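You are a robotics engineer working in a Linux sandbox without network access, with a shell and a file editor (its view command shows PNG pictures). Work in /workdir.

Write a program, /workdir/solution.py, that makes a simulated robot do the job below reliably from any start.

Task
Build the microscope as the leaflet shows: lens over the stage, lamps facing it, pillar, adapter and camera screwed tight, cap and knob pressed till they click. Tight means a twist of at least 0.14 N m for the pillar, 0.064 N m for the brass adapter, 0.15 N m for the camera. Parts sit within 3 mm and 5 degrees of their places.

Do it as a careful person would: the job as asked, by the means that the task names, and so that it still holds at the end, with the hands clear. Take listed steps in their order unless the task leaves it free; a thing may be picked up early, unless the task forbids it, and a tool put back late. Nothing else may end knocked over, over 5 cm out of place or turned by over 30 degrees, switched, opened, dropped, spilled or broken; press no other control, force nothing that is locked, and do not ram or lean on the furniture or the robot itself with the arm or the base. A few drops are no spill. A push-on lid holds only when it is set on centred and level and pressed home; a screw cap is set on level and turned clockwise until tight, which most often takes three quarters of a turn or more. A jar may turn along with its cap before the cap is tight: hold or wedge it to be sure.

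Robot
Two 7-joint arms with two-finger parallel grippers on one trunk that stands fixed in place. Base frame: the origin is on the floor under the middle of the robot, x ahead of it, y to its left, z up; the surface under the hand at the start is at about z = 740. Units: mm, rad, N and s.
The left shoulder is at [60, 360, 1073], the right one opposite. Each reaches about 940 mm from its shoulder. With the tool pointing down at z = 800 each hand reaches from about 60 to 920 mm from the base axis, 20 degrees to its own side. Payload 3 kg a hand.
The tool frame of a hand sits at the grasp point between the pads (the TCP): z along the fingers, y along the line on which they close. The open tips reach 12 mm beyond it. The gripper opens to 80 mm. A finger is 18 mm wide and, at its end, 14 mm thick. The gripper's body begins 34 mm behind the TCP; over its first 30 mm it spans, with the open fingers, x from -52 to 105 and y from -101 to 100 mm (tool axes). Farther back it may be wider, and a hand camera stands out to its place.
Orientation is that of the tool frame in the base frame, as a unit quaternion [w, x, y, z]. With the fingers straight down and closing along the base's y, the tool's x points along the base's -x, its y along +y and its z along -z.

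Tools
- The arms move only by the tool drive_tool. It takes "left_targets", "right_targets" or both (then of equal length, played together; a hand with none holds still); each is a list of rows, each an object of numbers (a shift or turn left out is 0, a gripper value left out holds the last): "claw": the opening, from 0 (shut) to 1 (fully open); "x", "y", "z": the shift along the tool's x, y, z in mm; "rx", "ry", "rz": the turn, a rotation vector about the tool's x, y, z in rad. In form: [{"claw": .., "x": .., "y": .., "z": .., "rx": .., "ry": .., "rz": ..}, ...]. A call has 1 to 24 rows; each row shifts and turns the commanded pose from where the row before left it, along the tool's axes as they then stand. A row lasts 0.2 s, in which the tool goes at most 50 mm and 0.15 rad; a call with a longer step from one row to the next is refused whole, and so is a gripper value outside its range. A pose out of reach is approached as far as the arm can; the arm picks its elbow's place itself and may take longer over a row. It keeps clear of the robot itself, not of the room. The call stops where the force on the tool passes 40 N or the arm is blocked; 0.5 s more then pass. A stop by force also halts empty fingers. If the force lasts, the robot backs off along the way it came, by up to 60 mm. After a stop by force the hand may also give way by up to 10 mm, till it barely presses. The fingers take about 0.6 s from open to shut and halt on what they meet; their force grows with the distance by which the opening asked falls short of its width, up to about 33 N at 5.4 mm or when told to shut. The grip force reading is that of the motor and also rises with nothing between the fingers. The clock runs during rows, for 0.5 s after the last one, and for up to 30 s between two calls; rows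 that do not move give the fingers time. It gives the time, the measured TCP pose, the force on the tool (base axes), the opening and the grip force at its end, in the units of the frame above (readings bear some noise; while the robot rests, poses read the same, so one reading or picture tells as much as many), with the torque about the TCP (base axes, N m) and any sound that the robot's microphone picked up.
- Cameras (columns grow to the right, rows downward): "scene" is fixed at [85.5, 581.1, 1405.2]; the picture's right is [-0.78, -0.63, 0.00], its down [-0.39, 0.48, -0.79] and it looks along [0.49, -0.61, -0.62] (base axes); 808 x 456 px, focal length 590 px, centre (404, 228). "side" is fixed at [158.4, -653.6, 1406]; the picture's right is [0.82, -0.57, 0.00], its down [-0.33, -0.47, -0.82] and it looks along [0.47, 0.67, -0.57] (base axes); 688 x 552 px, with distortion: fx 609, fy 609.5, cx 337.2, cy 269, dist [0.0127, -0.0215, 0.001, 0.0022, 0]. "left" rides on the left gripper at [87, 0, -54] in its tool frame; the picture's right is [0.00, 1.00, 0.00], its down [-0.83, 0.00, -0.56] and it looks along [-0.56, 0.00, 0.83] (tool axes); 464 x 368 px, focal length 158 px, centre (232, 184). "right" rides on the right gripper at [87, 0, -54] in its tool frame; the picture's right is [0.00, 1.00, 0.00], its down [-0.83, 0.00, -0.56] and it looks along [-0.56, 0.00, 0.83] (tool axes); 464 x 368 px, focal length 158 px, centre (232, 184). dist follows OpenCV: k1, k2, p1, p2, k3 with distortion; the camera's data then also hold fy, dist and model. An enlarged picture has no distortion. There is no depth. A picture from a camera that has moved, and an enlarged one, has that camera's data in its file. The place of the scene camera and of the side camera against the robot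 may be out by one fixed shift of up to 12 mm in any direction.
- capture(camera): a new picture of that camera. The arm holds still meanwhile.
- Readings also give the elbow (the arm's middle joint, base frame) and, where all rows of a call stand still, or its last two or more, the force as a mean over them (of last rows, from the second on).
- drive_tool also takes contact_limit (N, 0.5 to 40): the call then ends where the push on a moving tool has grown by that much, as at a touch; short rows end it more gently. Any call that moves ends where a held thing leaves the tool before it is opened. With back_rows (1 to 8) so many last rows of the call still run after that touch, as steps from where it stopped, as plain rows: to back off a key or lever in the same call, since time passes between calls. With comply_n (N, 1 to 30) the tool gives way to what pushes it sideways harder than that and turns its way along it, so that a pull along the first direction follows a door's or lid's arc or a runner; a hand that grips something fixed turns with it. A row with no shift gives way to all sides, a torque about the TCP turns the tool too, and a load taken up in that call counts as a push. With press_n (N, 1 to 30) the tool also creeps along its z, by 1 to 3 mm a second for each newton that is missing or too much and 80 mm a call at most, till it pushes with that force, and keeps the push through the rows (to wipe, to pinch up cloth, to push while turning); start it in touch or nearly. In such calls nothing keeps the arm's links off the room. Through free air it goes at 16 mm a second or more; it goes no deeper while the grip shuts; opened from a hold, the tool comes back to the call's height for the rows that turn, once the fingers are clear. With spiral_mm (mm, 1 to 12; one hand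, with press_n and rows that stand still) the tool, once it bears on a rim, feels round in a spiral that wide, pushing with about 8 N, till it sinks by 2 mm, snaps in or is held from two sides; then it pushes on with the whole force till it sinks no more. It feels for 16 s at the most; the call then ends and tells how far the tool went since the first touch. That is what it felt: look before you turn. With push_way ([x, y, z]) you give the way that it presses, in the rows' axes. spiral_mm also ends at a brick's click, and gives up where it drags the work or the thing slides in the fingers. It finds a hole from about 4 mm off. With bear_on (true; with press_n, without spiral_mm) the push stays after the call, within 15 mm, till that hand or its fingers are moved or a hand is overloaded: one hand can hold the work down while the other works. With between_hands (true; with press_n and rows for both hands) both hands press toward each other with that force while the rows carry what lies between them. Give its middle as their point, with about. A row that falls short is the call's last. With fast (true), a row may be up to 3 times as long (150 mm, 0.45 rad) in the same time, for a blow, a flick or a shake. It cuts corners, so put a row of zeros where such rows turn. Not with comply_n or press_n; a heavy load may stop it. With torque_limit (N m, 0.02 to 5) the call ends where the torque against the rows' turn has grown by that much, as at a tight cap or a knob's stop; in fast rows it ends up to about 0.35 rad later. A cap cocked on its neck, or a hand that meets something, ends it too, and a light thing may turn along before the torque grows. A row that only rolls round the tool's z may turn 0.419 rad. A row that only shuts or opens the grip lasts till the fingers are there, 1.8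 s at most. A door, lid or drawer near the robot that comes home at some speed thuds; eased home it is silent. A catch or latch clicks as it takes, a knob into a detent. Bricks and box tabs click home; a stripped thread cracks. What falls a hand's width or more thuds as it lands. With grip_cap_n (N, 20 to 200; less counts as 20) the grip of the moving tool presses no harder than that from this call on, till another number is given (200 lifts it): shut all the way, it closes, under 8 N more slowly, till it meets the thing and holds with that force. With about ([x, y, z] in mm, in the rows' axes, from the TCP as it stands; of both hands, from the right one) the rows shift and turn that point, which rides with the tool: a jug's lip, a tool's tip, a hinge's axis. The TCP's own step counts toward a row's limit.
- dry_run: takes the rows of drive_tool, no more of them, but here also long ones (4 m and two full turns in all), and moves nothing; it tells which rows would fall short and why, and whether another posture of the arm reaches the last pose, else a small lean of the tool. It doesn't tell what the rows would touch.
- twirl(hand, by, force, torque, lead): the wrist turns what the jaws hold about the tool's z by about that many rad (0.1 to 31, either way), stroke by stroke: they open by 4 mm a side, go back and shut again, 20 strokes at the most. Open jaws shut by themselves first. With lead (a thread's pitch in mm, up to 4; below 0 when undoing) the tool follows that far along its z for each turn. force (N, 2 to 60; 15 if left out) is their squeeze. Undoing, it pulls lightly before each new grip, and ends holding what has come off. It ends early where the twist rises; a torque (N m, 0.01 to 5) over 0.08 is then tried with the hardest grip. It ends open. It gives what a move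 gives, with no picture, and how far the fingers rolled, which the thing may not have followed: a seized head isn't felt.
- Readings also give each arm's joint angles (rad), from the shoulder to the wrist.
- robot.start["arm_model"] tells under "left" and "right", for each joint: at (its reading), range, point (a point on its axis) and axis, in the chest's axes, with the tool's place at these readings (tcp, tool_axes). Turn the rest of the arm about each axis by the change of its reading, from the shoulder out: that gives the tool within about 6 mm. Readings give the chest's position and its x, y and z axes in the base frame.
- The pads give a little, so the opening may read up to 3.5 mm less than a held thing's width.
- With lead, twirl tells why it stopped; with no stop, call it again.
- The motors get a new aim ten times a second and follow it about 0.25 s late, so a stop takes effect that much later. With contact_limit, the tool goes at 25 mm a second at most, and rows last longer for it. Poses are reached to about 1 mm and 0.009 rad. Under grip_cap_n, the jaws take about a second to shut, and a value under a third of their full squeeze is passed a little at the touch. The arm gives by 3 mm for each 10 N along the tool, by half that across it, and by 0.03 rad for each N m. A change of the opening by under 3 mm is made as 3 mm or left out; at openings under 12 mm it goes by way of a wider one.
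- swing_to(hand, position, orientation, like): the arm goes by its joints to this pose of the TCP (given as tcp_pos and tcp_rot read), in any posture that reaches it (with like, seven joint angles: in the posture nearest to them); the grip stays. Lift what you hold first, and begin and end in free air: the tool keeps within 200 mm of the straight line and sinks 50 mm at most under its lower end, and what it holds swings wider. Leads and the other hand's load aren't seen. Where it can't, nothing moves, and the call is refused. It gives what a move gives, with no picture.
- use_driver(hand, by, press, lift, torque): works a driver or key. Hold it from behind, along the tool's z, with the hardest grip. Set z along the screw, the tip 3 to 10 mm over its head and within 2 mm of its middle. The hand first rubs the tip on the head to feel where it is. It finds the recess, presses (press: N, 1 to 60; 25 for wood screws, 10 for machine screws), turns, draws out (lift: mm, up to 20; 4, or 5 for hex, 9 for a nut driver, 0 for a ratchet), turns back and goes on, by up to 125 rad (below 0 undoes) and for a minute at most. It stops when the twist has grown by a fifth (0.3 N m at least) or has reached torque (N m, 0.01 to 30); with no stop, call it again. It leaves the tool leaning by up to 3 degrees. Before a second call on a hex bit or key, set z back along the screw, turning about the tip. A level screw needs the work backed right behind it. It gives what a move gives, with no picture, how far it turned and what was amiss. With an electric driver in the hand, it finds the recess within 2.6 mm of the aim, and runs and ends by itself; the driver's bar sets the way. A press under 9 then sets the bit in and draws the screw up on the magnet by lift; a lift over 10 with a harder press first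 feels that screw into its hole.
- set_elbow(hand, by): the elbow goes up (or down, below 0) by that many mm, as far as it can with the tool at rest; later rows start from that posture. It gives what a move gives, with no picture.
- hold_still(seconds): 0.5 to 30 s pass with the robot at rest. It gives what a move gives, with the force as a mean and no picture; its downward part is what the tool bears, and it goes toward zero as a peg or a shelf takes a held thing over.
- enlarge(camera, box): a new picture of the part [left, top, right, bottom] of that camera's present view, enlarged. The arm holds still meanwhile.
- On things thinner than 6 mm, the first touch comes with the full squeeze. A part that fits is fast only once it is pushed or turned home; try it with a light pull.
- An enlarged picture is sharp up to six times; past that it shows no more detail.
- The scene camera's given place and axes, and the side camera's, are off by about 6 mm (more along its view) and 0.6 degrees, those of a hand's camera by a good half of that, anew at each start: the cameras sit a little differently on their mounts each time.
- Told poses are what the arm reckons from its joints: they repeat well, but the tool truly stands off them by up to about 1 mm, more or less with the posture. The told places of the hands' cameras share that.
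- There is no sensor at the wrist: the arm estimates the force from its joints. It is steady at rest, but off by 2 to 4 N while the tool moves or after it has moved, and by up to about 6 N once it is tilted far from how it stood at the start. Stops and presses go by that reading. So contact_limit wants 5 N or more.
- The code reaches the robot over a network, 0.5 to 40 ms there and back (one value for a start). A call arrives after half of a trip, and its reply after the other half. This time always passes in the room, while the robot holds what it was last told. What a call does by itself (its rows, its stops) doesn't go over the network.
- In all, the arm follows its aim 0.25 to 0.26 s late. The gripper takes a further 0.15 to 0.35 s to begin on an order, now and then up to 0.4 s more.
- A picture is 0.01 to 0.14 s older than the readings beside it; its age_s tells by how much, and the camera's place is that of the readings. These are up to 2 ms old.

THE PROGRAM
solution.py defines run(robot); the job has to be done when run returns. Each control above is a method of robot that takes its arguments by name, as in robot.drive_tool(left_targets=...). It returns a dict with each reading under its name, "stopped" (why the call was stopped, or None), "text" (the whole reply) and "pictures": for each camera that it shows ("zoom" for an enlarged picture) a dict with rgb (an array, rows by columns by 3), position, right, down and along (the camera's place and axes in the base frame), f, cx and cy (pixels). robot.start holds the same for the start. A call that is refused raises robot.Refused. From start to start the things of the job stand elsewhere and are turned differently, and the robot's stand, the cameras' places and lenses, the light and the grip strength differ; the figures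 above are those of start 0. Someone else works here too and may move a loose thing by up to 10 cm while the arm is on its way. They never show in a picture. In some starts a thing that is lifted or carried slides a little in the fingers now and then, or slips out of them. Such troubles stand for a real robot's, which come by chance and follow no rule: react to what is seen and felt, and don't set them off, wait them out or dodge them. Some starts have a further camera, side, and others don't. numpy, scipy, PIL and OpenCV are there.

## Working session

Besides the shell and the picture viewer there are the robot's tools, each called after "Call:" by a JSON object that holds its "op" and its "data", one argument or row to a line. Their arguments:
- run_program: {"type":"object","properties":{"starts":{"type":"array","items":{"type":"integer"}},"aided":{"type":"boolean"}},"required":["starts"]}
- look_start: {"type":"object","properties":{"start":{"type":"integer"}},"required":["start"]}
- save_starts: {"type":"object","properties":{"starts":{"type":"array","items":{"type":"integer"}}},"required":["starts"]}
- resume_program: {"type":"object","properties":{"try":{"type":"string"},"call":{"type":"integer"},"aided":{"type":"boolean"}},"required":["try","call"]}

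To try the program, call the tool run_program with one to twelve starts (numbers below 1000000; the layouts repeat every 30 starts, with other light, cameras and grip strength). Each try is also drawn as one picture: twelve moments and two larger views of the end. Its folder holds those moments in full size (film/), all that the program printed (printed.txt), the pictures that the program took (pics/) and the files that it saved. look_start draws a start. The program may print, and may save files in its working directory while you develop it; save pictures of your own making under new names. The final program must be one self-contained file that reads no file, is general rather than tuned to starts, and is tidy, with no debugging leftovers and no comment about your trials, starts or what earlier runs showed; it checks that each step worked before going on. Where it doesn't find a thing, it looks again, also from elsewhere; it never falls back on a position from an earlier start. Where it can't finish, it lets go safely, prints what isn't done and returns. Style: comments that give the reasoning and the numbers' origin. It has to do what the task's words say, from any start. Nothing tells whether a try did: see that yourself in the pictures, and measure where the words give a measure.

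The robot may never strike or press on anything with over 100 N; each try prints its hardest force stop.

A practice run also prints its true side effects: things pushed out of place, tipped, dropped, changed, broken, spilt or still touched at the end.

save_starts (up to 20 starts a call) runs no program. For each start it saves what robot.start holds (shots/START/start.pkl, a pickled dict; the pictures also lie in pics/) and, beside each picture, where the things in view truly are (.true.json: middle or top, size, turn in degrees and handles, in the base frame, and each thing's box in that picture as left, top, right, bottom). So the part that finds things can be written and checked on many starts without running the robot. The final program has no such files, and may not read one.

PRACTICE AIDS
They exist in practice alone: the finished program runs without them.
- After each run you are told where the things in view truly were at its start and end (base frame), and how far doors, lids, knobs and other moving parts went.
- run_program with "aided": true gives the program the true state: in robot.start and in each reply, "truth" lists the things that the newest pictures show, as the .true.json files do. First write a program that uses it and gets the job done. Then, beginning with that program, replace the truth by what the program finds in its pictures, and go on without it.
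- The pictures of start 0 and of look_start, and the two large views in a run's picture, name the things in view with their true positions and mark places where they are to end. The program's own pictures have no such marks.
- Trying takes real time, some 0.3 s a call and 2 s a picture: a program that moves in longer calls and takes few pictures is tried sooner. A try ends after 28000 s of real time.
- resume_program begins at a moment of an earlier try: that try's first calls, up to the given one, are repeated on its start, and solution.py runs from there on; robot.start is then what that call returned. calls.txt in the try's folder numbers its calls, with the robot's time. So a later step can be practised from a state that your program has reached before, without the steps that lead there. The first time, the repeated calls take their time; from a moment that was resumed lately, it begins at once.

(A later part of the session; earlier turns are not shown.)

```bash
cd /workdir; cat src/a_geom.py src/b_solids.py src/c_parts.py
```

```text
import contextlib
import functools
import heapq
import itertools
import math
import re

import cv2
import numpy as np
from scipy.spatial.transform import Rotation

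# ----------------------------------------------------------------------------
# Geometry. Poses are 4 x 4 matrices; lengths are mm, angles rad unless named.
# ----------------------------------------------------------------------------

X, Y, Z = np.eye(3)
DEG = math.pi / 180


def unit(v):
    v = np.asarray(v, float)
    return v / np.maximum(np.linalg.norm(v, axis=-1, keepdims=True), 1e-12)


def turn(vector):
    """Rotation matrix of a rotation vector."""
    return cv2.Rodrigues(np.asarray(vector, float))[0]


def turn_vector(matrix):
    return Rotation.from_matrix(matrix).as_rotvec()


def pose(position=(0, 0, 0), rotation=None):
    out = np.eye(4)
    out[:3, 3] = position
    if rotation is not None:
        out[:3, :3] = rotation
    return out


def inverse(t):
    return pose(-t[:3, :3].T @ t[:3, 3], t[:3, :3].T)


def apply(t, points):
    return np.asarray(points, float) @ t[:3, :3].T + t[:3, 3]


def shifted(t, shift):
    """The pose moved by a vector given in the base's axes."""
    return pose(t[:3, 3] + shift, t[:3, :3])


def angle_between(a, b):
    return math.acos(float(np.clip(unit(a) @ unit(b), -1, 1)))


def shortest_turn(a, b):
    """The least rotation that takes direction a to direction b."""
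    axis = np.cross(a, b)
    if np.linalg.norm(axis) < 1e-9:
        axis = np.cross(a, X if abs(unit(a)[0]) < 0.9 else Y)
    return turn(unit(axis) * angle_between(a, b))


def wrap(angle, period=2 * math.pi):
    return (angle + period / 2) % period - period / 2


def heading(v):
    return math.atan2(v[1], v[0])


def pose_gap(a, b):
    """Distance and angle between two poses."""
    return (float(np.linalg.norm(a[:3, 3] - b[:3, 3])),
            float(np.linalg.norm(turn_vector(a[:3, :3].T @ b[:3, :3]))))
# ----------------------------------------------------------------------------
# Solids. One description of each part serves the picture search (coloured
# surface points), the fine fit (edges) and the clearance checks (distance).
# ----------------------------------------------------------------------------

SKIN = 0.25  # solids are shrunk by this for sight lines, so that they don't hide their own edges
HOUSING = 20.0  # sight lines end this far from the camera, outside its own housing


def slab(origin, ray, low, high):
    """Stretch of each ray (0 at the origin, 1 at its end) between two parallel planes."""
    ray = np.where(np.abs(ray) < 1e-9, 1e-9, ray)
    a, b = (low - origin) / ray, (high - origin) / ray
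    return np.minimum(a, b), np.maximum(a, b)


def circle(count):
    a = (np.arange(count) + 0.5) * 2 * math.pi / count
    return np.stack([np.cos(a), np.sin(a), 0 * a], 1)


def spread(low, high, step):
    count = max(1, round((high - low) / step))
    return low + (np.arange(count) + 0.5) * (high - low) / count


def ticks(low, high, step):
    return np.linspace(low, high, math.ceil((high - low) / step) + 1)


def edge_rows(point, tangent, normal_a, normal_b, fillet):
    """Edge samples as rows: point, tangent, the two faces' normals, fillet radius.

    Of a rounded edge the fillet's centre line is kept, from which the outline
    follows for any direction of view.
    """
    point, tangent, normal_a, normal_b = np.broadcast_arrays(point, tangent, normal_a, normal_b)
    return np.column_stack([point - fillet * (normal_a + normal_b), tangent, normal_a, normal_b,
                            np.full(len(point), float(fillet))])


class Cylinder:
    """A cylinder along its frame's z; with a bore, a tube."""

    def __init__(self, diameter, z0, z1, colour, bore=0.0, fillet=0.0, frame=None, top=None):
        self.r, self.z0, self.z1, self.bore = diameter / 2, z0, z1, bore / 2
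        self.colour, self.top, self.fillet = colour, top or colour, fillet
        self.frame = np.eye(4) if frame is None else frame
        self.back = inverse(self.frame)

    def edges(self, eye, step):
        rows = []
        for radius, side, fillet in ((self.r, 1, self.fillet), (self.bore, -1, 0.0)):
            if radius:
                out = circle(max(16, round(2 * math.pi * round(radius) / step)))
                for z, face in ((self.z0, -Z), (self.z1, Z)):
                    rows.append(edge_rows(out * radius + z * Z, np.cross(Z, out), side * out, face, fillet))
        reach = math.hypot(eye[0], eye[1])
        if reach > self.r * 1.05:
            z = spread(0, 1, step / max(1, round(self.z1 - self.z0)))
            z = self.z0 + self.fillet + z * (self.z1 - self.z0 - 2 * self.fillet)
            for side in (1, -1):
                a = heading(eye) + side * math.acos(self.r / reach)
                out = np.array([math.cos(a), math.sin(a), 0])
                lean = 0.01 * unit([eye[0], eye[1], 0])
                rows.append(edge_rows(out * self.r + z[:, None] * Z, Z, out + lean, out - lean, 0.0))
        return np.vstack(rows)

    def entry(self, origin, ray):
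        """Where along each ray (0 to 1) it enters the solid; infinite where it doesn't."""
        t0, t1 = slab(origin[:, 2], ray[:, 2], self.z0 + SKIN, self.z1 - SKIN)
        o, d = origin[:, :2], ray[:, :2]
        a = np.maximum((d * d).sum(1), 1e-9)
        b = (o * d).sum(1) / a
        radius = self.r - SKIN - 0.3 * self.fillet
        root = b * b - ((o * o).sum(1) - radius ** 2) / a
        half = np.sqrt(np.maximum(root, 0))
        t0 = np.maximum(np.maximum(t0, -b - half), 0)
        t1 = np.minimum(np.minimum(t1, -b + half), 1)
        hit = (root > 0) & (t1 > t0)
        if self.bore:
            widest = np.maximum(np.linalg.norm(o + t0[:, None] * d, axis=1),
                                np.linalg.norm(o + t1[:, None] * d, axis=1))
            hit &= widest > self.bore + SKIN
        return np.where(hit, t0, np.inf)

    def distance(self, p):
        radial = np.hypot(p[..., 0], p[..., 1])
        a = np.maximum(radial - self.r, self.bore - radial) if self.bore else radial - self.r
        b = np.maximum(self.z0 - p[..., 2], p[..., 2] - self.z1)
        return np.hypot(np.maximum(a, 0), np.maximum(b, 0)) + np.minimum(np.maximum(a, b), 0)

    def surface(self, step):
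        """Patches as (points, normals, area of each, colour)."""
        out = circle(max(8, round(2 * math.pi * self.r / step)))
        z = spread(self.z0, self.z1, step)
        side = (out[None] * self.r + z[:, None, None] * Z).reshape(-1, 3)
        patches = [(side, np.tile(out, (len(z), 1)),
                    2 * math.pi * self.r * (self.z1 - self.z0) / len(side), self.colour)]
        ring = np.vstack([circle(max(4, round(2 * math.pi * r / step))) * r
                          for r in spread(self.bore, self.r, step)])
        area = math.pi * (self.r ** 2 - self.bore ** 2) / len(ring)
        for z, face, colour in ((self.z0, -Z, self.colour), (self.z1, Z, self.top)):
            patches.append((ring + z * Z, np.tile(face, (len(ring), 1)), area, colour))
        return patches

    def shell(self, step):
        """Points on the surface, the rims among them."""
        out = circle(max(8, round(2 * math.pi * self.r / step)))
        return (out[None] * self.r + ticks(self.z0, self.z1, step)[:, None, None] * Z).reshape(-1, 3)


class Box:
    """A box given by its spans; with a hole, a square tube along z."""

    def __init__(self, xs, ys, zs, colour, fillet=0.0, hole=0.0, corner=0.0, frame=None):
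        spans = np.array([xs, ys, zs], float)
        self.half = (spans[:, 1] - spans[:, 0]) / 2
        self.colour, self.fillet, self.hole, self.corner = colour, fillet, hole / 2, corner
        self.frame = (np.eye(4) if frame is None else frame) @ pose(spans.mean(1))
        self.back = inverse(self.frame)

    def edges(self, eye, step):
        rows, axes = [], np.eye(3)
        for k in range(3):
            if k == 2 and self.corner:
                continue
            i, j = (k + 1) % 3, (k + 2) % 3
            length = self.half[k] - max(self.fillet, self.corner)
            along = spread(-1, 1, step / max(1, round(length)))[:, None] * length * axes[k]
            for a in (axes[i], -axes[i]):
                for b in (axes[j], -axes[j]):
                    rows.append(edge_rows(along + (a + b) * self.half, axes[k], a, b, self.fillet))
        if self.hole:
            for out in (X, Y, -X, -Y):
                along = spread(-0.8, 0.8, 0.4)[:, None] * self.hole * np.cross(Z, out)
                rows.append(edge_rows(along + out * self.hole + self.half[2] * Z, np.cross(Z, out), -out, Z, 0.0))
        return np.vstack(rows)

    def entry(self, origin, ray):
        half = self.half - SKIN - 0.3 * self.fillet
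        t0, t1 = slab(origin.T, ray.T, -half[:, None], half[:, None])
        t0, t1 = functools.reduce(np.maximum, t0, 0.0), functools.reduce(np.minimum, t1, 1.0)
        return np.where(t1 > t0, t0, np.inf)

    def distance(self, p):
        d = np.abs(p) - self.half
        return np.linalg.norm(np.maximum(d, 0), axis=-1) + np.minimum(d.max(-1), 0)

    def surface(self, step):
        patches, axes = [], np.eye(3)
        for k in range(3):
            i, j = (k + 1) % 3, (k + 2) % 3
            grid = (spread(-self.half[i], self.half[i], step)[:, None, None] * axes[i]
                    + spread(-self.half[j], self.half[j], step)[None, :, None] * axes[j]).reshape(-1, 3)
            area = 4 * self.half[i] * self.half[j] / len(grid)
            for face in (axes[k], -axes[k]):
                patches.append((grid + face * self.half, np.tile(face, (len(grid), 1)), area, self.colour))
        return patches

    def shell(self, step):
        """Points on the surface, the edges and corners among them."""
        grid = np.stack(np.meshgrid(*[ticks(-h, h, step) for h in self.half]), -1).reshape(-1, 3)
        return grid[self.distance(grid) > -1e-6]


class Model:
    """A rigid body made of solids. Marks are circles (centre, diameter) on its top or, at z = 0, its underside."""

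    def __init__(self, solids, marks=(), round_=False, alike=()):
        self.solids, self.marks, self.round = solids, marks, round_
        self.alike = [np.eye(3), *alike]  # turns about its middle after which it looks the same
        size = max(float(np.ptp(s.shell(100.0), axis=0).max()) for s in solids)
        self.shell = np.vstack([apply(s.frame, s.shell(max(6.0, size / 25))) for s in solids])
        self.low, self.high = self.shell.min(0), self.shell.max(0)
        self.middle = (self.low + self.high) / 2
        self.radius = float(np.linalg.norm(self.shell - self.middle, axis=1).max())

    def distance(self, points):
        return np.min([s.distance(apply(s.back, points)) for s in self.solids], axis=0)

    def hides(self, points, eye):
        return np.isfinite(self.entries(points, eye - points - HOUSING * unit(eye - points))).any(0)

    def entries(self, origins, rays):
        return np.array([s.entry(apply(s.back, origins), rays @ s.frame[:3, :3]) for s in self.solids])

    def twist(self, a, b):
        """The angle between two attitudes, as far as it shows."""
        if self.round:
            return min(angle_between(a[:, 2], b @ same[:, 2]) for same in self.alike)
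        return math.acos(min(1.0, max(np.trace(a.T @ b @ same) - 1 for same in self.alike) / 2 + 1e-9))

    def alike_poses(self, a, b, shift=2.0, angle=0.1):
        return (np.linalg.norm(apply(a, self.middle) - apply(b, self.middle)) < shift
                and self.twist(a[:3, :3], b[:3, :3]) < angle)

    def changed(self, at, change):
        """The pose after three shifts and three turns about the middle, in the base's axes."""
        middle = apply(at, self.middle)
        return pose(middle + change[:3], turn(change[3:6])) @ shifted(at, -middle)

    def samples(self):
        """Some 200 patches of the outer surface: points, normals, areas and colours."""
        step = math.sqrt(sum(len(p) * a for s in self.solids for p, _, a, _ in s.surface(self.radius)) / 220)
        patches = [(apply(s.frame, p), n @ s.frame[:3, :3].T, np.full(len(p), a), np.full(len(p), c))
                   for s in self.solids for p, n, a, c in s.surface(step)]
        columns = [np.concatenate(column) for column in zip(*patches)]
        outer = self.distance(columns[0] + 0.3 * columns[1]) > 0.1
        return [column[outer] for column in columns]

    def edges(self, eye, step):
        """Edge samples for an eye: points, tangents, which of them show, and which are outline."""
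        rows = []
        for s in self.solids:
            e = s.edges(apply(s.back, eye), step)
            e[:, :12] = (e[:, :12].reshape(-1, 3) @ s.frame[:3, :3].T).reshape(-1, 12)
            e[:, :3] += s.frame[:3, 3]
            rows.append(e)
        for centre, diameter in self.marks:
            out = circle(max(12, round(math.pi * round(diameter) / step)))
            face = Z if centre[2] else -Z
            rows.append(edge_rows(out * diameter / 2 + centre, np.cross(Z, out), face, face, 0.0))
        e = np.vstack(rows)
        point, tangent, a, b, fillet = e[:, :3], e[:, 3:6], e[:, 6:9], e[:, 9:12], e[:, 12]
        sight = unit(eye - point)
        faces_a, faces_b = (a * sight).sum(1) > 0, (b * sight).sum(1) > 0
        outline = faces_a != faces_b
        across = unit(np.cross(tangent, sight))
        across *= np.sign((across * (a + b)).sum(1))[:, None]
        point = point + fillet[:, None] * np.where(outline[:, None], across, unit(a + b))
        # Inside the outline a rounded edge is only a soft shade and can't be measured.
        shows = (outline | (faces_a & (fillet < 0.7))) & ~self.hides(point, eye)
        return point, tangent, shows, outline


class Thing:
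    """A model at a pose in the base frame; the pose is None while it is not known."""

    def __init__(self, name, model, at=None, margin=0.0):
        self.name, self.model, self.pose, self.margin = name, model, at, margin
        self.astray = False  # it is known not to be at that pose any more

    @property
    def middle(self):
        return apply(self.pose, self.model.middle)

    def distance(self, points, horizon):
        """Distance of each point less the thing's margin; exact only up to the horizon."""
        local = apply(inverse(self.pose), points)
        out = np.maximum(self.model.low - local, local - self.model.high).max(-1)
        near = out < horizon
        if near.any():
            out[near] = self.model.distance(local[near])
        return out - self.margin


def hidden(points, eye, things):
    """Which points are out of the eye's sight behind any of the things."""
    out = np.zeros(len(points), bool)
    ray = points - eye
    for thing in things:
        share = np.clip(ray @ (thing.middle - eye) / (ray * ray).sum(1), 0, 1)
        near = ~out & (np.linalg.norm(eye + share[:, None] * ray - thing.middle, axis=1) < thing.model.radius + 1)
        if near.any():
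            back = inverse(thing.pose)
            out[near] = thing.model.hides(apply(back, points[near]), apply(back, eye))
    return out
# ----------------------------------------------------------------------------
# The kit, the bench and the hand. Sizes were measured in enlarged pictures from
# the hand cameras. A part's origin is the middle of its underside, z its axis
# as it is built in. The foot's origin is the middle of the stage on its top
# face, with x toward the pillar.
# ----------------------------------------------------------------------------

# LIGHT is white, grey and bare metal alike; MIXED is print and clutter of any colour.
BLACK, LIGHT, RED, GOLD, BLUE, BOARD, MAT, MIXED = range(8)

BOARD_TOP, TABLE_TOP = -16.0, -24.0  # in the foot's frame
PILLAR_X, SOCKET_Y, SHAFT = 90.0, 60.0, (-48.5, 54.0)
PILLAR_PEG = (113.0, 130.0, BOARD_TOP)  # where the board has a peg to stand the pillar on
RING_TOP = 15.5  # of the focus arm's big ring, on which the lens hangs by its collar
ACROSS = turn(X * 90 * DEG)

FOOT = Model(
    [Box((-67, 123), (-75, 75), (-16, 0), LIGHT, fillet=1.0, corner=10),
     Cylinder(37.7, 0, 4, BLACK, fillet=0.5, frame=pose((PILLAR_X, 0, 0))),
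     Cylinder(10, 3, 15.6, LIGHT, fillet=0.8, frame=pose((PILLAR_X, 0, 0))),
     Cylinder(5.9, 0, 11, LIGHT, fillet=1.0, frame=pose((*SHAFT, 0)))]
    + [Box((-11, 11), (y - 11, y + 11), (0, 15), BLACK, fillet=0.4, hole=10.8) for y in (SOCKET_Y, -SOCKET_Y)],
    marks=[((0, 0, 0.01), 59)])
# The work board with the disc's pedestal, its lettering, the sleeve's peg, the knob's pin and two lamp holders.
WORK_BOARD = Model(
    [Box((-137, 163), (-310, 310), (TABLE_TOP, BOARD_TOP), BOARD),
     Cylinder(40, BOARD_TOP, BOARD_TOP + 8, BOARD, frame=pose((-87, 140, 0))),
     Box((-129, -110), (-88, 88), (TABLE_TOP, BOARD_TOP + 0.05), MIXED),
     Cylinder(25, BOARD_TOP, BOARD_TOP + 11, BOARD, frame=pose((113, 215, 0))),
     Cylinder(7, BOARD_TOP, BOARD_TOP + 10, BOARD, frame=pose((-100, 240, 0)))]
    + [Box((-98, -76), (y - 11, y + 11), (BOARD_TOP, BOARD_TOP + 15), BOARD) for y in (-135, -215)])
# The table with the grey underlay and, to the right, the leads, plugs and phones that have nothing to do with the job.
TABLE = Model(
    [Box((-180, 480), (-1100, 428), (-60, TABLE_TOP), MAT),
     Box((-152, 226), (-230, 168), (-60, TABLE_TOP + 0.05), MIXED),
     Box((68, 262), (-1100, -352), (-60, TABLE_TOP + 4), MIXED),
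     Box((222, 262), (-1100, -361), (-60, TABLE_TOP + 8), MIXED),
     Box((305, 480), (-1100, -345), (-60, TABLE_TOP + 70), MIXED)])
# An A3 sheet that leans back; its origin is the middle of its lower edge.
LEAN = pose((0, 0, 4), turn(Y * 29 * DEG))
LEAFLET = Model([Box((0, 1.5), (-210, 210), (0, 297), MIXED, frame=LEAN)])
# What the searches for the foot and the leaflet match: each with the ground around it.
FOOT_ON_BOARD = Model(FOOT.solids + WORK_BOARD.solids[:1])
LEAFLET_ON_MAT = Model([Box((0, 1), (-210, 210), (0, 45), LIGHT, frame=LEAN), Box((-22, 0), (-210, 210), (-1, 0), MAT),
                        Box((-22, 20), (-250, -215), (-1, 0), MAT), Box((-22, 20), (215, 250), (-1, 0), MAT)])

DISC = Model([Cylinder(58, 0, 11, BLACK, fillet=0.8)], [((0, 0, 11), 50), ((0, 0, 11), 28)], round_=True)
KNOB = Model([Cylinder(21.7, 0, 16.8, BLACK, fillet=0.8), Cylinder(16, 16.6, 17, LIGHT)], [((0, 0, 0), 6.5)], round_=True)
PILLAR = Model([Cylinder(25, 0, 170, LIGHT, fillet=1.0), Cylinder(16, 169, 178, LIGHT, fillet=1.0)], round_=True)
SLEEVE = Model([Cylinder(36, 0, 70, BLACK, bore=25.9, fillet=0.5)], round_=True, alike=[turn(X * math.pi)])
CAP = Model([Cylinder(30, 0, 14, RED, fillet=1.6)], [((0, 0, 0), 16.4)], round_=True)
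LENS = Model([Cylinder(39.8, 0, 55, BLACK, fillet=0.8), Cylinder(50, 55, 67, LIGHT, fillet=0.6),
              Cylinder(25, 67, 73, LIGHT), Cylinder(20, 72.7, 73.1, BLACK)], round_=True)
ADAPTER = Model([Cylinder(34, 0, 30, GOLD, fillet=0.8), Cylinder(25, 30, 36, GOLD)],
                [((0, 0, 36), 18), ((0, 0, 0), 25.5)], round_=True)
CAMERA = Model([Box((-22, 22), (-22, 22), (10, 46), BLUE, fillet=2.5), Cylinder(34, 0, 10, BLACK, fillet=0.5)],
               alike=[turn(Z * k * 90 * DEG) for k in (1, 2, 3)])
# The lamp's head looks along its x and down.
LAMP = Model([Box((-8.75, 8.75), (-8.75, 8.75), (13.5, 61), BLACK, fillet=1.5),
              Box((-4.9, 4.9), (-4.9, 4.9), (0, 13.5), LIGHT),
              Cylinder(17, -19, 0, LIGHT, fillet=0.3, frame=pose((19.6, 0, 42.3), turn(Y * 124.6 * DEG)))])
# The focus arm's origin is under its collar; the big ring lies toward -x.
FOCUS_ARM = Model([Cylinder(42, 0, 33.5, LIGHT, bore=26, fillet=0.6),
                   Cylinder(56, 0, RING_TOP, LIGHT, bore=41, fillet=0.6, frame=pose((-PILLAR_X, 0, 0))),
                   Box((-47.5, -15), (-13, 13), (0, 30), LIGHT, fillet=1.5),
                   Box((-67, -40), (-13, 13), (0, 14), LIGHT, fillet=0.5),
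                   Cylinder(21.5, -26, 26, BLACK, fillet=0.6, frame=pose((-36, 0, 16), ACROSS))])

FULL_OPENING = 80.0
TIP = 12.0  # how far the fingers reach beyond the TCP
EYE = np.array([87.0, 0.0, -54.0])  # the hand camera in the tool frame


@functools.lru_cache(maxsize=None)
def hand_shape(opening):
    """The hand in the tool frame: its model, and points on it, each with the room that it wants around it.

    The pads are known exactly and have to go close to things; the farther back a piece, the rougher its shape.
    """
    def fingers(xs, inner, outer, zs):
        return [Box(xs, sorted((side * (opening / 2 + inner), side * (opening / 2 + outer))), zs, LIGHT)
                for side in (1, -1)]

    stalk = pose((30, 0, -95), turn(Y * 65 * DEG))
    pieces = [(fingers((-9, 9), 0, 14, (-7, TIP)), 4.5, 0.0),
              (fingers((-10, 10), 1, 18, (-22, -7)) + fingers((-10.5, 10.5), 3, 21, (-34, -22)), 8, 0.5),
              ([Box((-18, 18), (-102, 102), (-112, -34), LIGHT), Box((-52, -18), (-16, 16), (-82, -45), LIGHT),
                Box((75, 112), (-12, 12), (-83, -50), BLACK), Cylinder(18, 0, 56, BLACK, frame=stalk)], 13, 3.0),
              ([Cylinder(62, -112, -92, LIGHT), Cylinder(90, -200, -107, LIGHT),
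                Box((-35, 35), (-92, 0), (-158, -112), LIGHT), Box((-12, 12), (0, 105), (-127, -112), LIGHT)], 20, 6.0)]
    shells = [(apply(s.frame, s.shell(step)), room) for solids, step, room in pieces for s in solids]
    return (Model([s for solids, _, _ in pieces for s in solids]), np.vstack([p for p, _ in shells]),
            np.concatenate([np.full(len(p), room) for p, room in shells]))


def tool_axes(yaw, tilt=0.0):
    """Fingers down. At yaw 0 they close along y with the camera on the robot's side; tilt lowers the camera."""
    return turn(Z * yaw) @ np.diag([-1.0, 1.0, -1.0]) @ turn(-Y * tilt)
```

```bash
cd /workdir; cat src/d_vision.py src/e_arm.py
```

```text
# ----------------------------------------------------------------------------
# Pictures
# ----------------------------------------------------------------------------

# The materials as Gaussians in log(red / green), log(blue / green) and log(brightness against the white foot):
# colour, mean, spread. Glossy black and bare metal mirror the blue board, and the board has deep shadows.
MATERIALS = [
    (BOARD, (-0.56, 0.40, -0.38), (0.05, 0.035, 0.22)), (MAT, (-0.48, -0.16, -0.65), (0.06, 0.045, 0.3)),
    (BOARD, (-0.53, 0.40, -0.95), (0.08, 0.055, 0.3)),
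    (BLACK, (-0.04, 0.06, -1.50), (0.06, 0.06, 0.33)), (BLACK, (-0.20, 0.15, -1.70), (0.12, 0.12, 0.28)),
    (LIGHT, (-0.01, 0.02, -0.25), (0.045, 0.05, 0.3)), (LIGHT, (-0.20, 0.16, -0.35), (0.11, 0.1, 0.22)),
    (BLUE, (-0.70, 0.73, -0.55), (0.22, 0.11, 0.35)), (BLUE, (-0.42, 0.55, -0.45), (0.08, 0.08, 0.3)),
    (RED, (1.05, -0.05, -0.40), (0.25, 0.12, 0.45)), (RED, (0.60, 0.12, -0.90), (0.25, 0.13, 0.4)),
    (GOLD, (0.12, -1.08, -0.60), (0.2, 0.25, 0.6))]


def camera_pose(picture):
    axes = np.column_stack([picture["right"], picture["down"], picture["along"]])
    return pose(picture["position"], Rotation.from_matrix(axes).as_matrix())


class View:
    """A hand camera's picture, with the arms as they stood when it was taken."""

    def __init__(self, picture, hand):
        self.hand, self.told, self.rgb = hand, camera_pose(picture), picture["rgb"]
        self.f, self.centre = picture["f"], np.array([picture["cx"], picture["cy"]]) - 0.5
        self.size = np.array(self.rgb.shape[1::-1])
        self.arms = hand.body() + hand.other.body()
        self.smooth = cv2.GaussianBlur(self.rgb.astype(np.float32), (0, 0), 0.9)
        self.layers = {}

    @property
    def pose(self):
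        return self.told @ self.hand.mount

    @property
    def eye(self):
        return self.pose[:3, 3]

    def project(self, points):
        """Pixels and depths."""
        local = apply(inverse(self.pose), points)
        depth = np.maximum(local[..., 2:], 1.0)
        return self.centre + self.f * local[..., :2] / depth, depth[..., 0]

    def inside(self, pixels, border=0):
        return ((pixels > border) & (pixels < self.size - 1 - border)).all(-1)

    def chances(self):
        """For every second pixel, the chance of each colour. The board and the mat serve as grey cards."""
        logs = np.log(self.smooth[::2, ::2] + 3.5)
        hues = np.dstack([logs[..., 0] - logs[..., 1], logs[..., 2] - logs[..., 1], logs.max(2)])
        cards = [hues - np.float32(mean) for _, mean, _ in MATERIALS[:2]]
        cards = np.vstack([card[np.hypot(card[..., 0], card[..., 1]) < 0.15] for card in cards])
        if len(cards) > 0.05 * hues[..., 0].size:
            self.hand.cast = np.median(cards, axis=0)
        likelihoods = np.zeros((MIXED, *hues.shape[:2]), np.float32)
        for colour, mean, spread in MATERIALS:
            offs = (hues - np.float32(self.hand.cast + mean)) / np.float32(spread)
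            likelihoods[colour] += np.exp(-0.5 * np.einsum("ijk,ijk->ij", offs, offs)) / np.prod(spread)
        chances = likelihoods / (likelihoods.sum(0) + 1.0)  # 1 stands for all the colours that are none of these
        chances[[BLACK, LIGHT]] += 0.15 * chances[[LIGHT, BLACK]]  # glare makes black light, and shade white dark
        return chances

    def _layer(self, thing):
        """The thing's distance and colour along the ray of every fourth pixel; kept while it stays in place."""
        if thing not in self.layers or not np.array_equal(self.layers[thing][0], thing.pose):
            grid = np.dstack(np.meshgrid(*[np.arange(0, n, 4) for n in self.size]))
            back = inverse(thing.pose)
            rays = unit(np.dstack([(grid - self.centre) / self.f, np.ones(grid.shape[:2])]))
            rays, eye = rays @ (back @ self.pose)[:3, :3].T, apply(back, self.eye)
            near = np.linalg.norm(np.cross(rays, thing.model.middle - eye), axis=2) < thing.model.radius
            entries = thing.model.entries(eye + HOUSING * rays[near], 2000 * rays[near])
            distance, colour = np.full(near.shape, np.inf, np.float32), np.full(near.shape, MIXED)
            distance[near] = HOUSING + 2000 * entries.min(0)
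            colour[near] = np.array([solid.colour for solid in thing.model.solids])[entries.argmin(0)]
            self.layers[thing] = thing.pose.copy(), distance, colour
        return self.layers[thing][1:]

    def gains(self, scenery):
        """For every second pixel: how much better each colour explains it than the scenery does (a log ratio),
        and how far the scenery is. Where an arm is in the way, that distance is 0."""
        def grown(mask, by):
            mask = cv2.resize(mask.astype(np.uint8), self.chances.shape[:0:-1], interpolation=cv2.INTER_NEAREST)
            return cv2.dilate(mask, np.ones((by, by), np.uint8))

        arms = np.min([self._layer(thing)[0] for thing in self.arms], axis=0)
        distance, explained = np.full(arms.shape, np.inf, np.float32), 0.25
        if scenery:
            distances, colours = map(np.array, zip(*map(self._layer, scenery)))
            distance, colours = distances.min(0), np.take_along_axis(colours, distances.argmin(0)[None], 0)[0]
            rivals = [*self.chances, np.maximum(self.chances[LIGHT], 0.2)]
            explained = np.max([grown(colours == colour, 3) * rival for colour, rival in enumerate(rivals)], axis=0)
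        distance = cv2.resize(distance, self.chances.shape[:0:-1], interpolation=cv2.INTER_NEAREST)
        distance[grown(arms < 140, 7) > 0] = 0  # the own fingers, blurred and only roughly modelled
        distance[grown(np.isfinite(arms) & (arms >= 140), 1) > 0] = 0
        return np.log((self.chances + 0.05) / (explained + 0.05)).astype(np.float32), distance

    def edges_near(self, thing, scenery, reach):
        """For the thing's edges in sight, the picture's edges within reach (mm) of them.

        Gives the points; for each the direction in which a shift shows, the gap in mm
        along it, and how clear the edge is (0 to 1); and which points are outline.
        """
        step = max(1.5, thing.model.radius / 25)
        points, tangents, shows, outline = thing.model.edges(apply(inverse(thing.pose), self.eye), step)
        points, tangents = apply(thing.pose, points), tangents @ thing.pose[:3, :3].T
        pixels, depth = self.project(points)
        shows &= self.inside(pixels, 4)
        shows[shows] = ~hidden(points[shows], self.eye, [t for t in scenery + self.arms if t is not thing])
        points, pixels, scale = points[shows], pixels[shows], self.f / depth[shows]
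        if not len(points):
            return points, points, scale, scale, outline[shows]
        along = unit(self.project(points + 0.1 * tangents[shows])[0] - pixels)
        across = along[:, ::-1] * [-1, 1]
        half = int(np.clip(math.ceil(reach * np.median(scale)), 2, 40))
        offsets = np.arange(-half - 2, half + 3)
        grid = (pixels[:, None, None] + np.arange(-2, 3)[:, None, None] * along[:, None, None]
                + offsets[:, None] * across[:, None, None]).astype(np.float32).reshape(len(points), -1, 2)
        profile = cv2.remap(self.smooth, grid, None, cv2.INTER_LINEAR, borderMode=cv2.BORDER_REPLICATE)
        profile = profile.reshape(len(points), 5, -1, 3).mean(1)
        slope = np.linalg.norm(profile[:, 2:] - profile[:, :-2], axis=2) / 2
        before, here, after = slope[:, :-2], slope[:, 1:-1], slope[:, 2:]
        # Grain grows with the brightness, so an edge is judged against that.
        level = here / (1.2 + 0.02 * profile[:, 2:-2].mean(2))
        merit = (here >= before) * (here >= after) * np.sqrt(np.minimum(level, 6))
        merit *= np.exp(-(offsets[2:-2] / half) ** 2)
        pick = np.arange(len(points)), merit.argmax(1)
        a, b, c = before[pick], here[pick], after[pick]
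        found = pick[1] - half + np.clip(0.5 * (a - c) / np.minimum(a - 2 * b + c, -1e-6), -0.5, 0.5)
        clarity = np.clip((level[pick] - 0.6) / 1.4, 0, 1) * (merit[pick] > 0)
        ways = np.column_stack([across, -(across * (pixels - self.centre)).sum(1) / self.f]) @ self.pose[:3, :3].T
        return points, ways, found / scale, clarity, outline[shows]


POSTURE_ERROR = 0.5   # by how much an arm's told pose differs from posture to posture
EDGE_ERROR = 0.14     # of a thing's place in one picture; its samples are not independent
FINE = (1.8, 1.2, 0.9, 0.7)  # how far edges are sought in the last rounds of a fit


def likely_changes(spread):
    return np.diag(spread) if np.ndim(spread) == 1 else spread


def fit_edges(thing, views, scenery, spread=(3, 3, 3, 0.15, 0.15, 0.15), reaches=(2.5, *FINE), calibrate=False):
    """Move the thing till its edges meet those in the views (Gauss-Newton with robust weights).

    The spread (three shifts, three turns) tells how far it is likely to be off; as a matrix, its columns are the
    likely changes. Each view may be shifted by its arm's error. With calibrate, the mounts of the cameras are found
    as well. Gives the share of the edges that were met, and their number in a view.
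    """
    hands = sorted({view.hand for view in views}, key=lambda hand: hand.side) if calibrate else []
    changes = likely_changes(spread)
    sigmas = np.r_[np.ones(6), [POSTURE_ERROR] * 3 * len(views), np.repeat((4, 0.01) * len(hands), 3)]
    state, first = np.zeros(len(sigmas)), thing.pose
    mounts = [hand.mount for hand in hands]
    for reach in reaches:
        rows, gaps, clarities = [], [], []
        for i, view in enumerate(views):
            shift, told = slice(6 + 3 * i, 9 + 3 * i), view.told
            view.told = shifted(told, state[shift])
            points, ways, gap, clarity, _ = view.edges_near(thing, scenery, reach)
            row = np.zeros((len(points), len(state)))
            row[:, :6], row[:, shift] = np.hstack([ways, np.cross(points - thing.middle, ways)]) @ changes, -ways
            if calibrate:
                column = len(state) - 6 * (len(hands) - hands.index(view.hand))
                levers = np.cross(points - view.eye, ways)
                row[:, column:column + 6] = -np.hstack([ways @ view.pose[:3, :3], levers @ view.pose[:3, :3]])
            view.told = told
            rows.append(row)
            gaps.append(gap)
            clarities.append(clarity)
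        weights = np.concatenate([clarity / max(len(clarity), 60) for clarity in clarities]) / EDGE_ERROR ** 2
        rows, gaps = np.vstack(rows), np.concatenate(gaps)
        step = np.zeros(len(state))
        for width in (1.0, 0.6, 0.45, 0.45):
            trust = weights / (1 + ((rows @ step - gaps) / (width * reach)) ** 2) ** 2
            step = np.linalg.solve(rows.T @ (rows * trust[:, None]) + np.diag(sigmas ** -2.0),
                                   rows.T @ (trust * gaps) - state / sigmas ** 2)
        state += step
        thing.pose = thing.model.changed(first, changes @ state[:6])
        for hand, mount, change in zip(hands, mounts, state[6 + 3 * len(views):].reshape(-1, 6)):
            hand.mount = mount @ pose(change[:3], turn(change[3:]))
    met = np.concatenate(clarities) * np.exp(-((rows @ step - gaps) / (0.8 * reaches[-1])) ** 2)
    return float(met.sum() / max(len(met), 20)), len(met) / len(views)


class Evidence:
    """What a set of views says about where a thing may be, given the rest of the scenery."""

    def __init__(self, views, scenery):
        self.maps = {view: view.gains(scenery) for view in views}

    def _sample(self, view, points):
        """The points' pixels in the view's maps, whether they are in sight, and the ways to the eye."""
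        pixels, depth = view.project(points)
        seen = view.inside(pixels, 1) & (depth > 1)
        column, row = np.moveaxis(np.where(seen[..., None], pixels / 2 + 0.5, 0).astype(int), -1, 0)
        rays = view.eye - points
        length = np.sqrt(np.einsum("...i,...i", rays, rays))
        return row, column, seen & (self.maps[view][1][row, column] > length - 12), rays / length[..., None]

    def at_points(self, points):
        """Each colour's mean gain over the views that see a point."""
        total, count = np.zeros((MIXED, *points.shape[:-1]), np.float32), np.full(points.shape[:-1], 0.7, np.float32)
        for view, (gains, _) in self.maps.items():
            row, column, seen, _ = self._sample(view, points)
            total += gains[:, row, column] * seen
            count += seen
        return total / count

    def judge(self, model, near):
        """A function that gives poses near the given one their merit: the mean gain over the model's outline
        and over the views that show it, scaled so that a full match on a plain ground is about 1."""
        points, normals, areas, colours = model.samples
        shares = {view: self._sample(view, apply(near, points))[2].mean() for view in self.maps}
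        views = {view: areas * ~model.hides(points + 0.5 * normals, apply(inverse(near), view.eye))
                 for view, share in shares.items() if share > 0.4 * max(shares.values())}
        full = 0.75 * areas.sum() * (0.3 + len(views))  # the mean outline is a quarter of the surface; the most gain is 3

        def merit(poses):
            rotations = poses[:, :3, :3].transpose(0, 2, 1)
            placed, facing, total = points @ rotations + poses[:, None, :3, 3], normals @ rotations, np.zeros(len(poses))
            for view, open_areas in views.items():
                row, column, seen, rays = self._sample(view, placed)
                gains = self.maps[view][0][colours, row, column]
                shown = open_areas * seen * np.maximum(np.einsum("...i,...i", facing, rays), 0)
                total += (shown * np.minimum(gains, 1.6 * gains)).sum(1)  # a wrong colour tells more than a right one
            return total / full

        return merit

    def merit(self, model, at):
        return float(self.judge(model, at)(at[None])[0])


def climb(score, start, middle, spread, random, rounds=6, crowd=90):
    """The best pose near the start and its score (cross-entropy method). Spread: three shifts and three turns."""
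    pivot = apply(start, middle)
    mean, spread, best = np.zeros(6), np.array(spread, float), (-math.inf, start)
    for _ in range(rounds):
        changes = mean + spread * np.vstack([np.zeros(6), random.normal(size=(crowd, 6))])
        poses = np.tile(np.eye(4), (len(changes), 1, 1))
        poses[:, :3, :3] = Rotation.from_rotvec(changes[:, 3:]).as_matrix() @ start[:3, :3]
        poses[:, :3, 3] = pivot + changes[:, :3] - poses[:, :3, :3] @ middle
        scores = score(poses)
        elite = np.argsort(-scores)[:crowd // 8]
        mean, spread = changes[elite].mean(0), 0.3 * spread + 0.7 * changes[elite].std(0)
        best = max(best, (scores[elite[0]], poses[elite[0]]), key=lambda entry: entry[0])
    return best


def sweep(evidence, model, attitudes, box, floor, step, count):
    """Try the model in each attitude all over a box (low and high x, y), resting on the floor, a function
    of points. Gives the poses that do best, no two alike."""
    points, _, areas, colours = model.samples
    border = math.ceil(model.radius / step) + 1
    xs, ys = (np.arange(low - border * step, high + (border + 1) * step, step) for low, high in zip(*box))
    ground = np.dstack(np.meshgrid(xs, ys, indexing="ij"))
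    ground = np.dstack([ground, floor(ground)])
    lifts = [np.append(a[:2] @ -model.middle, -(model.shell @ a[2]).min()) for a in attitudes]
    cells = [np.round((points @ a.T + lift) / step).astype(int) for a, lift in zip(attitudes, lifts)]
    levels = np.arange(max(cell[:, 2].max() for cell in cells) + 1) * step
    volume = evidence.at_points((ground + levels[:, None, None, None] * Z).astype(np.float32))
    nx, ny = len(xs) - 2 * border, len(ys) - 2 * border
    scores = np.zeros((len(attitudes), nx, ny), np.float32)
    for layer, cell in zip(scores, cells):
        for (i, j, k), area, colour in zip(cell + [border, border, 0], areas.tolist(), colours):
            layer += area * volume[colour, k, i:i + nx, j:j + ny]
    found = []
    for _ in range(count):
        a, i, j = np.unravel_index(scores.argmax(), scores.shape)
        found.append(pose(ground[i + border, j + border] + lifts[a], attitudes[a]))
        alike = [model.twist(attitudes[a], other) < 0.6 for other in attitudes]
        around = np.s_[max(i - border, 0):i + border, max(j - border, 0):j + border]
        scores[(alike, *around)] = -np.inf
        scores[(slice(None), *around)] *= 0.94  # so that other places get their turn, too
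    return found
# ----------------------------------------------------------------------------
# Arm kinematics, for many postures at once, from the robot's own arm model.
# ----------------------------------------------------------------------------

REST_POSTURE = np.array([0.15, 0.25, 0.1, 1.95, 0.0, 1.0, 0.0])  # elbow up, as the robot stands at the start
EASE = np.array([0.5, 0.3, 1.0, 0.1, 0.3, 0.3, 0.0])  # how much each joint is wanted near that posture
JOINT_MARGIN = 0.1  # kept from the joints' ends, where the robot starts to fall short of its rows
STRETCHED = 0.65    # elbow angle under which the arm is nearly straight and stops following


class Arm:
    def __init__(self, model, chest):
        self.at, self.limits = np.array(model["at"]), np.array(model["range"])
        self.points = apply(chest, model["point"])
        self.axes = unit(model["axis"]) @ chest[:3, :3].T
        self.tool = chest @ pose(model["tcp"], Rotation.from_matrix(np.transpose(model["tool_axes"])).as_matrix())
        self.cross = np.array([np.cross(np.eye(3), axis) for axis in self.axes])
        self.low, self.high = self.limits[:, 0] + JOINT_MARGIN, self.limits[:, 1] - JOINT_MARGIN
        self.low[3] = STRETCHED

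    def forward(self, q):
        """For rows of joint angles: the tool's poses, and each joint's point and axis."""
        rotation, shift = np.tile(np.eye(3), (len(q), 1, 1)), np.zeros((len(q), 3))
        points, axes = np.zeros((2, len(q), 7, 3))
        for i, k in enumerate(self.cross):
            points[:, i], axes[:, i] = rotation @ self.points[i] + shift, rotation @ self.axes[i]
            a = (q[:, i] - self.at[i])[:, None, None]
            rotation = rotation @ (np.eye(3) + np.sin(a) * k + (1 - np.cos(a)) * (k @ k))
            shift = points[:, i] - rotation @ self.points[i]
        tools = np.tile(np.eye(4), (len(q), 1, 1))
        tools[:, :3, :3], tools[:, :3, 3] = rotation @ self.tool[:3, :3], rotation @ self.tool[:3, 3] + shift
        return tools, points, axes

    def _step(self, q, goals, pull):
        """One least-squares step toward the goals (in metres and rad), and the error before it."""
        tools, points, axes = self.forward(q)
        jacobian = np.concatenate([np.cross(axes, tools[:, None, :3, 3] - points) / 400, axes], 2)
        error = np.hstack([(goals[:, :3, 3] - tools[:, :3, 3]) / 400,
                           turn_vector(goals[:, :3, :3] @ tools[:, :3, :3].transpose(0, 2, 1))])
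        wanted = error - np.einsum("nij,ni->nj", jacobian, pull)
        gram = jacobian.transpose(0, 2, 1) @ jacobian + 1e-3 * np.eye(6)
        step = pull + (jacobian @ np.linalg.solve(gram, wanted[..., None]))[..., 0]
        return step / np.maximum(1, np.abs(step).max(1, keepdims=True) / 0.5), np.linalg.norm(error, axis=1)

    def solve(self, goals):
        """For each goal a list of postures that reach it, the most relaxed first."""
        rolls = (0.0, 1.3, -1.3)  # of the forearm: tools that point sideways need it turned
        goals = np.repeat(np.asarray(goals), len(rolls), 0)
        q = np.tile(REST_POSTURE, (len(goals), 1))
        q[:, 4] = np.tile(rolls, len(goals) // len(rolls))
        tools, _, axes = self.forward(q)
        swung = np.cross(tools[:, :3, 0], goals[:, :3, 0]) + np.cross(tools[:, :3, 1], goals[:, :3, 1])
        kept = (tools[:, :3, :2] * goals[:, :3, :2]).sum((1, 2))
        q[:, 6] += np.arctan2((swung * axes[:, 6]).sum(1), kept)
        for i in range(26):
            pull = (REST_POSTURE - q) * EASE * (0.25 if i < 20 else 0)
            step, error = self._step(q, goals, pull)
            q += step
            q[:, :6] = np.clip(q[:, :6], self.low[:6], self.high[:6])
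        q[:, 6] = (q[:, 6] - self.low[6]) % (2 * math.pi) + self.low[6]
        good = (error < 2e-3) & (q[:, 6] < self.high[6])
        out = []
        for rows, fits in zip(q.reshape(-1, len(rolls), 7), good.reshape(-1, len(rolls))):
            rows = sorted(rows[fits], key=self.strain)
            out.append([r for i, r in enumerate(rows) if all(np.abs(r - o).max() > 0.2 for o in rows[:i])])
        return out

    def strain(self, q):
        """Grows with the distance from the rest posture and toward the joints' ends."""
        room = np.minimum(q - self.low, self.high - q)
        return float(0.1 * (EASE * (q - REST_POSTURE) ** 2).sum() + (np.maximum(0.35 - room, 0) / 0.35).sum())

    def follow(self, q, goals):
        """The postures in which the robot passes the poses by rows (it moves its joints least), or None."""
        out = []
        for goal in goals:
            for _ in range(12):
                step, error = self._step(q[None], goal[None], np.zeros((1, 7)))
                if error[0] < 1e-3:
                    break
                q = np.clip(q + step[0], self.low - JOINT_MARGIN / 2, self.high + JOINT_MARGIN / 2)
            else:
                return None
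            out.append(q)
        return np.array(out)

    def links(self, q):
        """Balls that cover the arm from the middle of the upper arm to the wrist: centres for each row, and radii."""
        _, points, _ = self.forward(q)
        shoulder, elbow, wrist, flange = points[:, 0], points[:, 3], points[:, 4], points[:, 6]
        centres = ([shoulder + s * (elbow - shoulder) for s in (0.5, 0.75)]
                   + [elbow + s * (wrist - elbow) for s in (0, 0.2, 0.4, 0.6, 0.8, 1)] + [flange])
        return np.stack(centres, 1), np.array([80, 80, 85, 80, 80, 85, 90, 85, 65.0])
```

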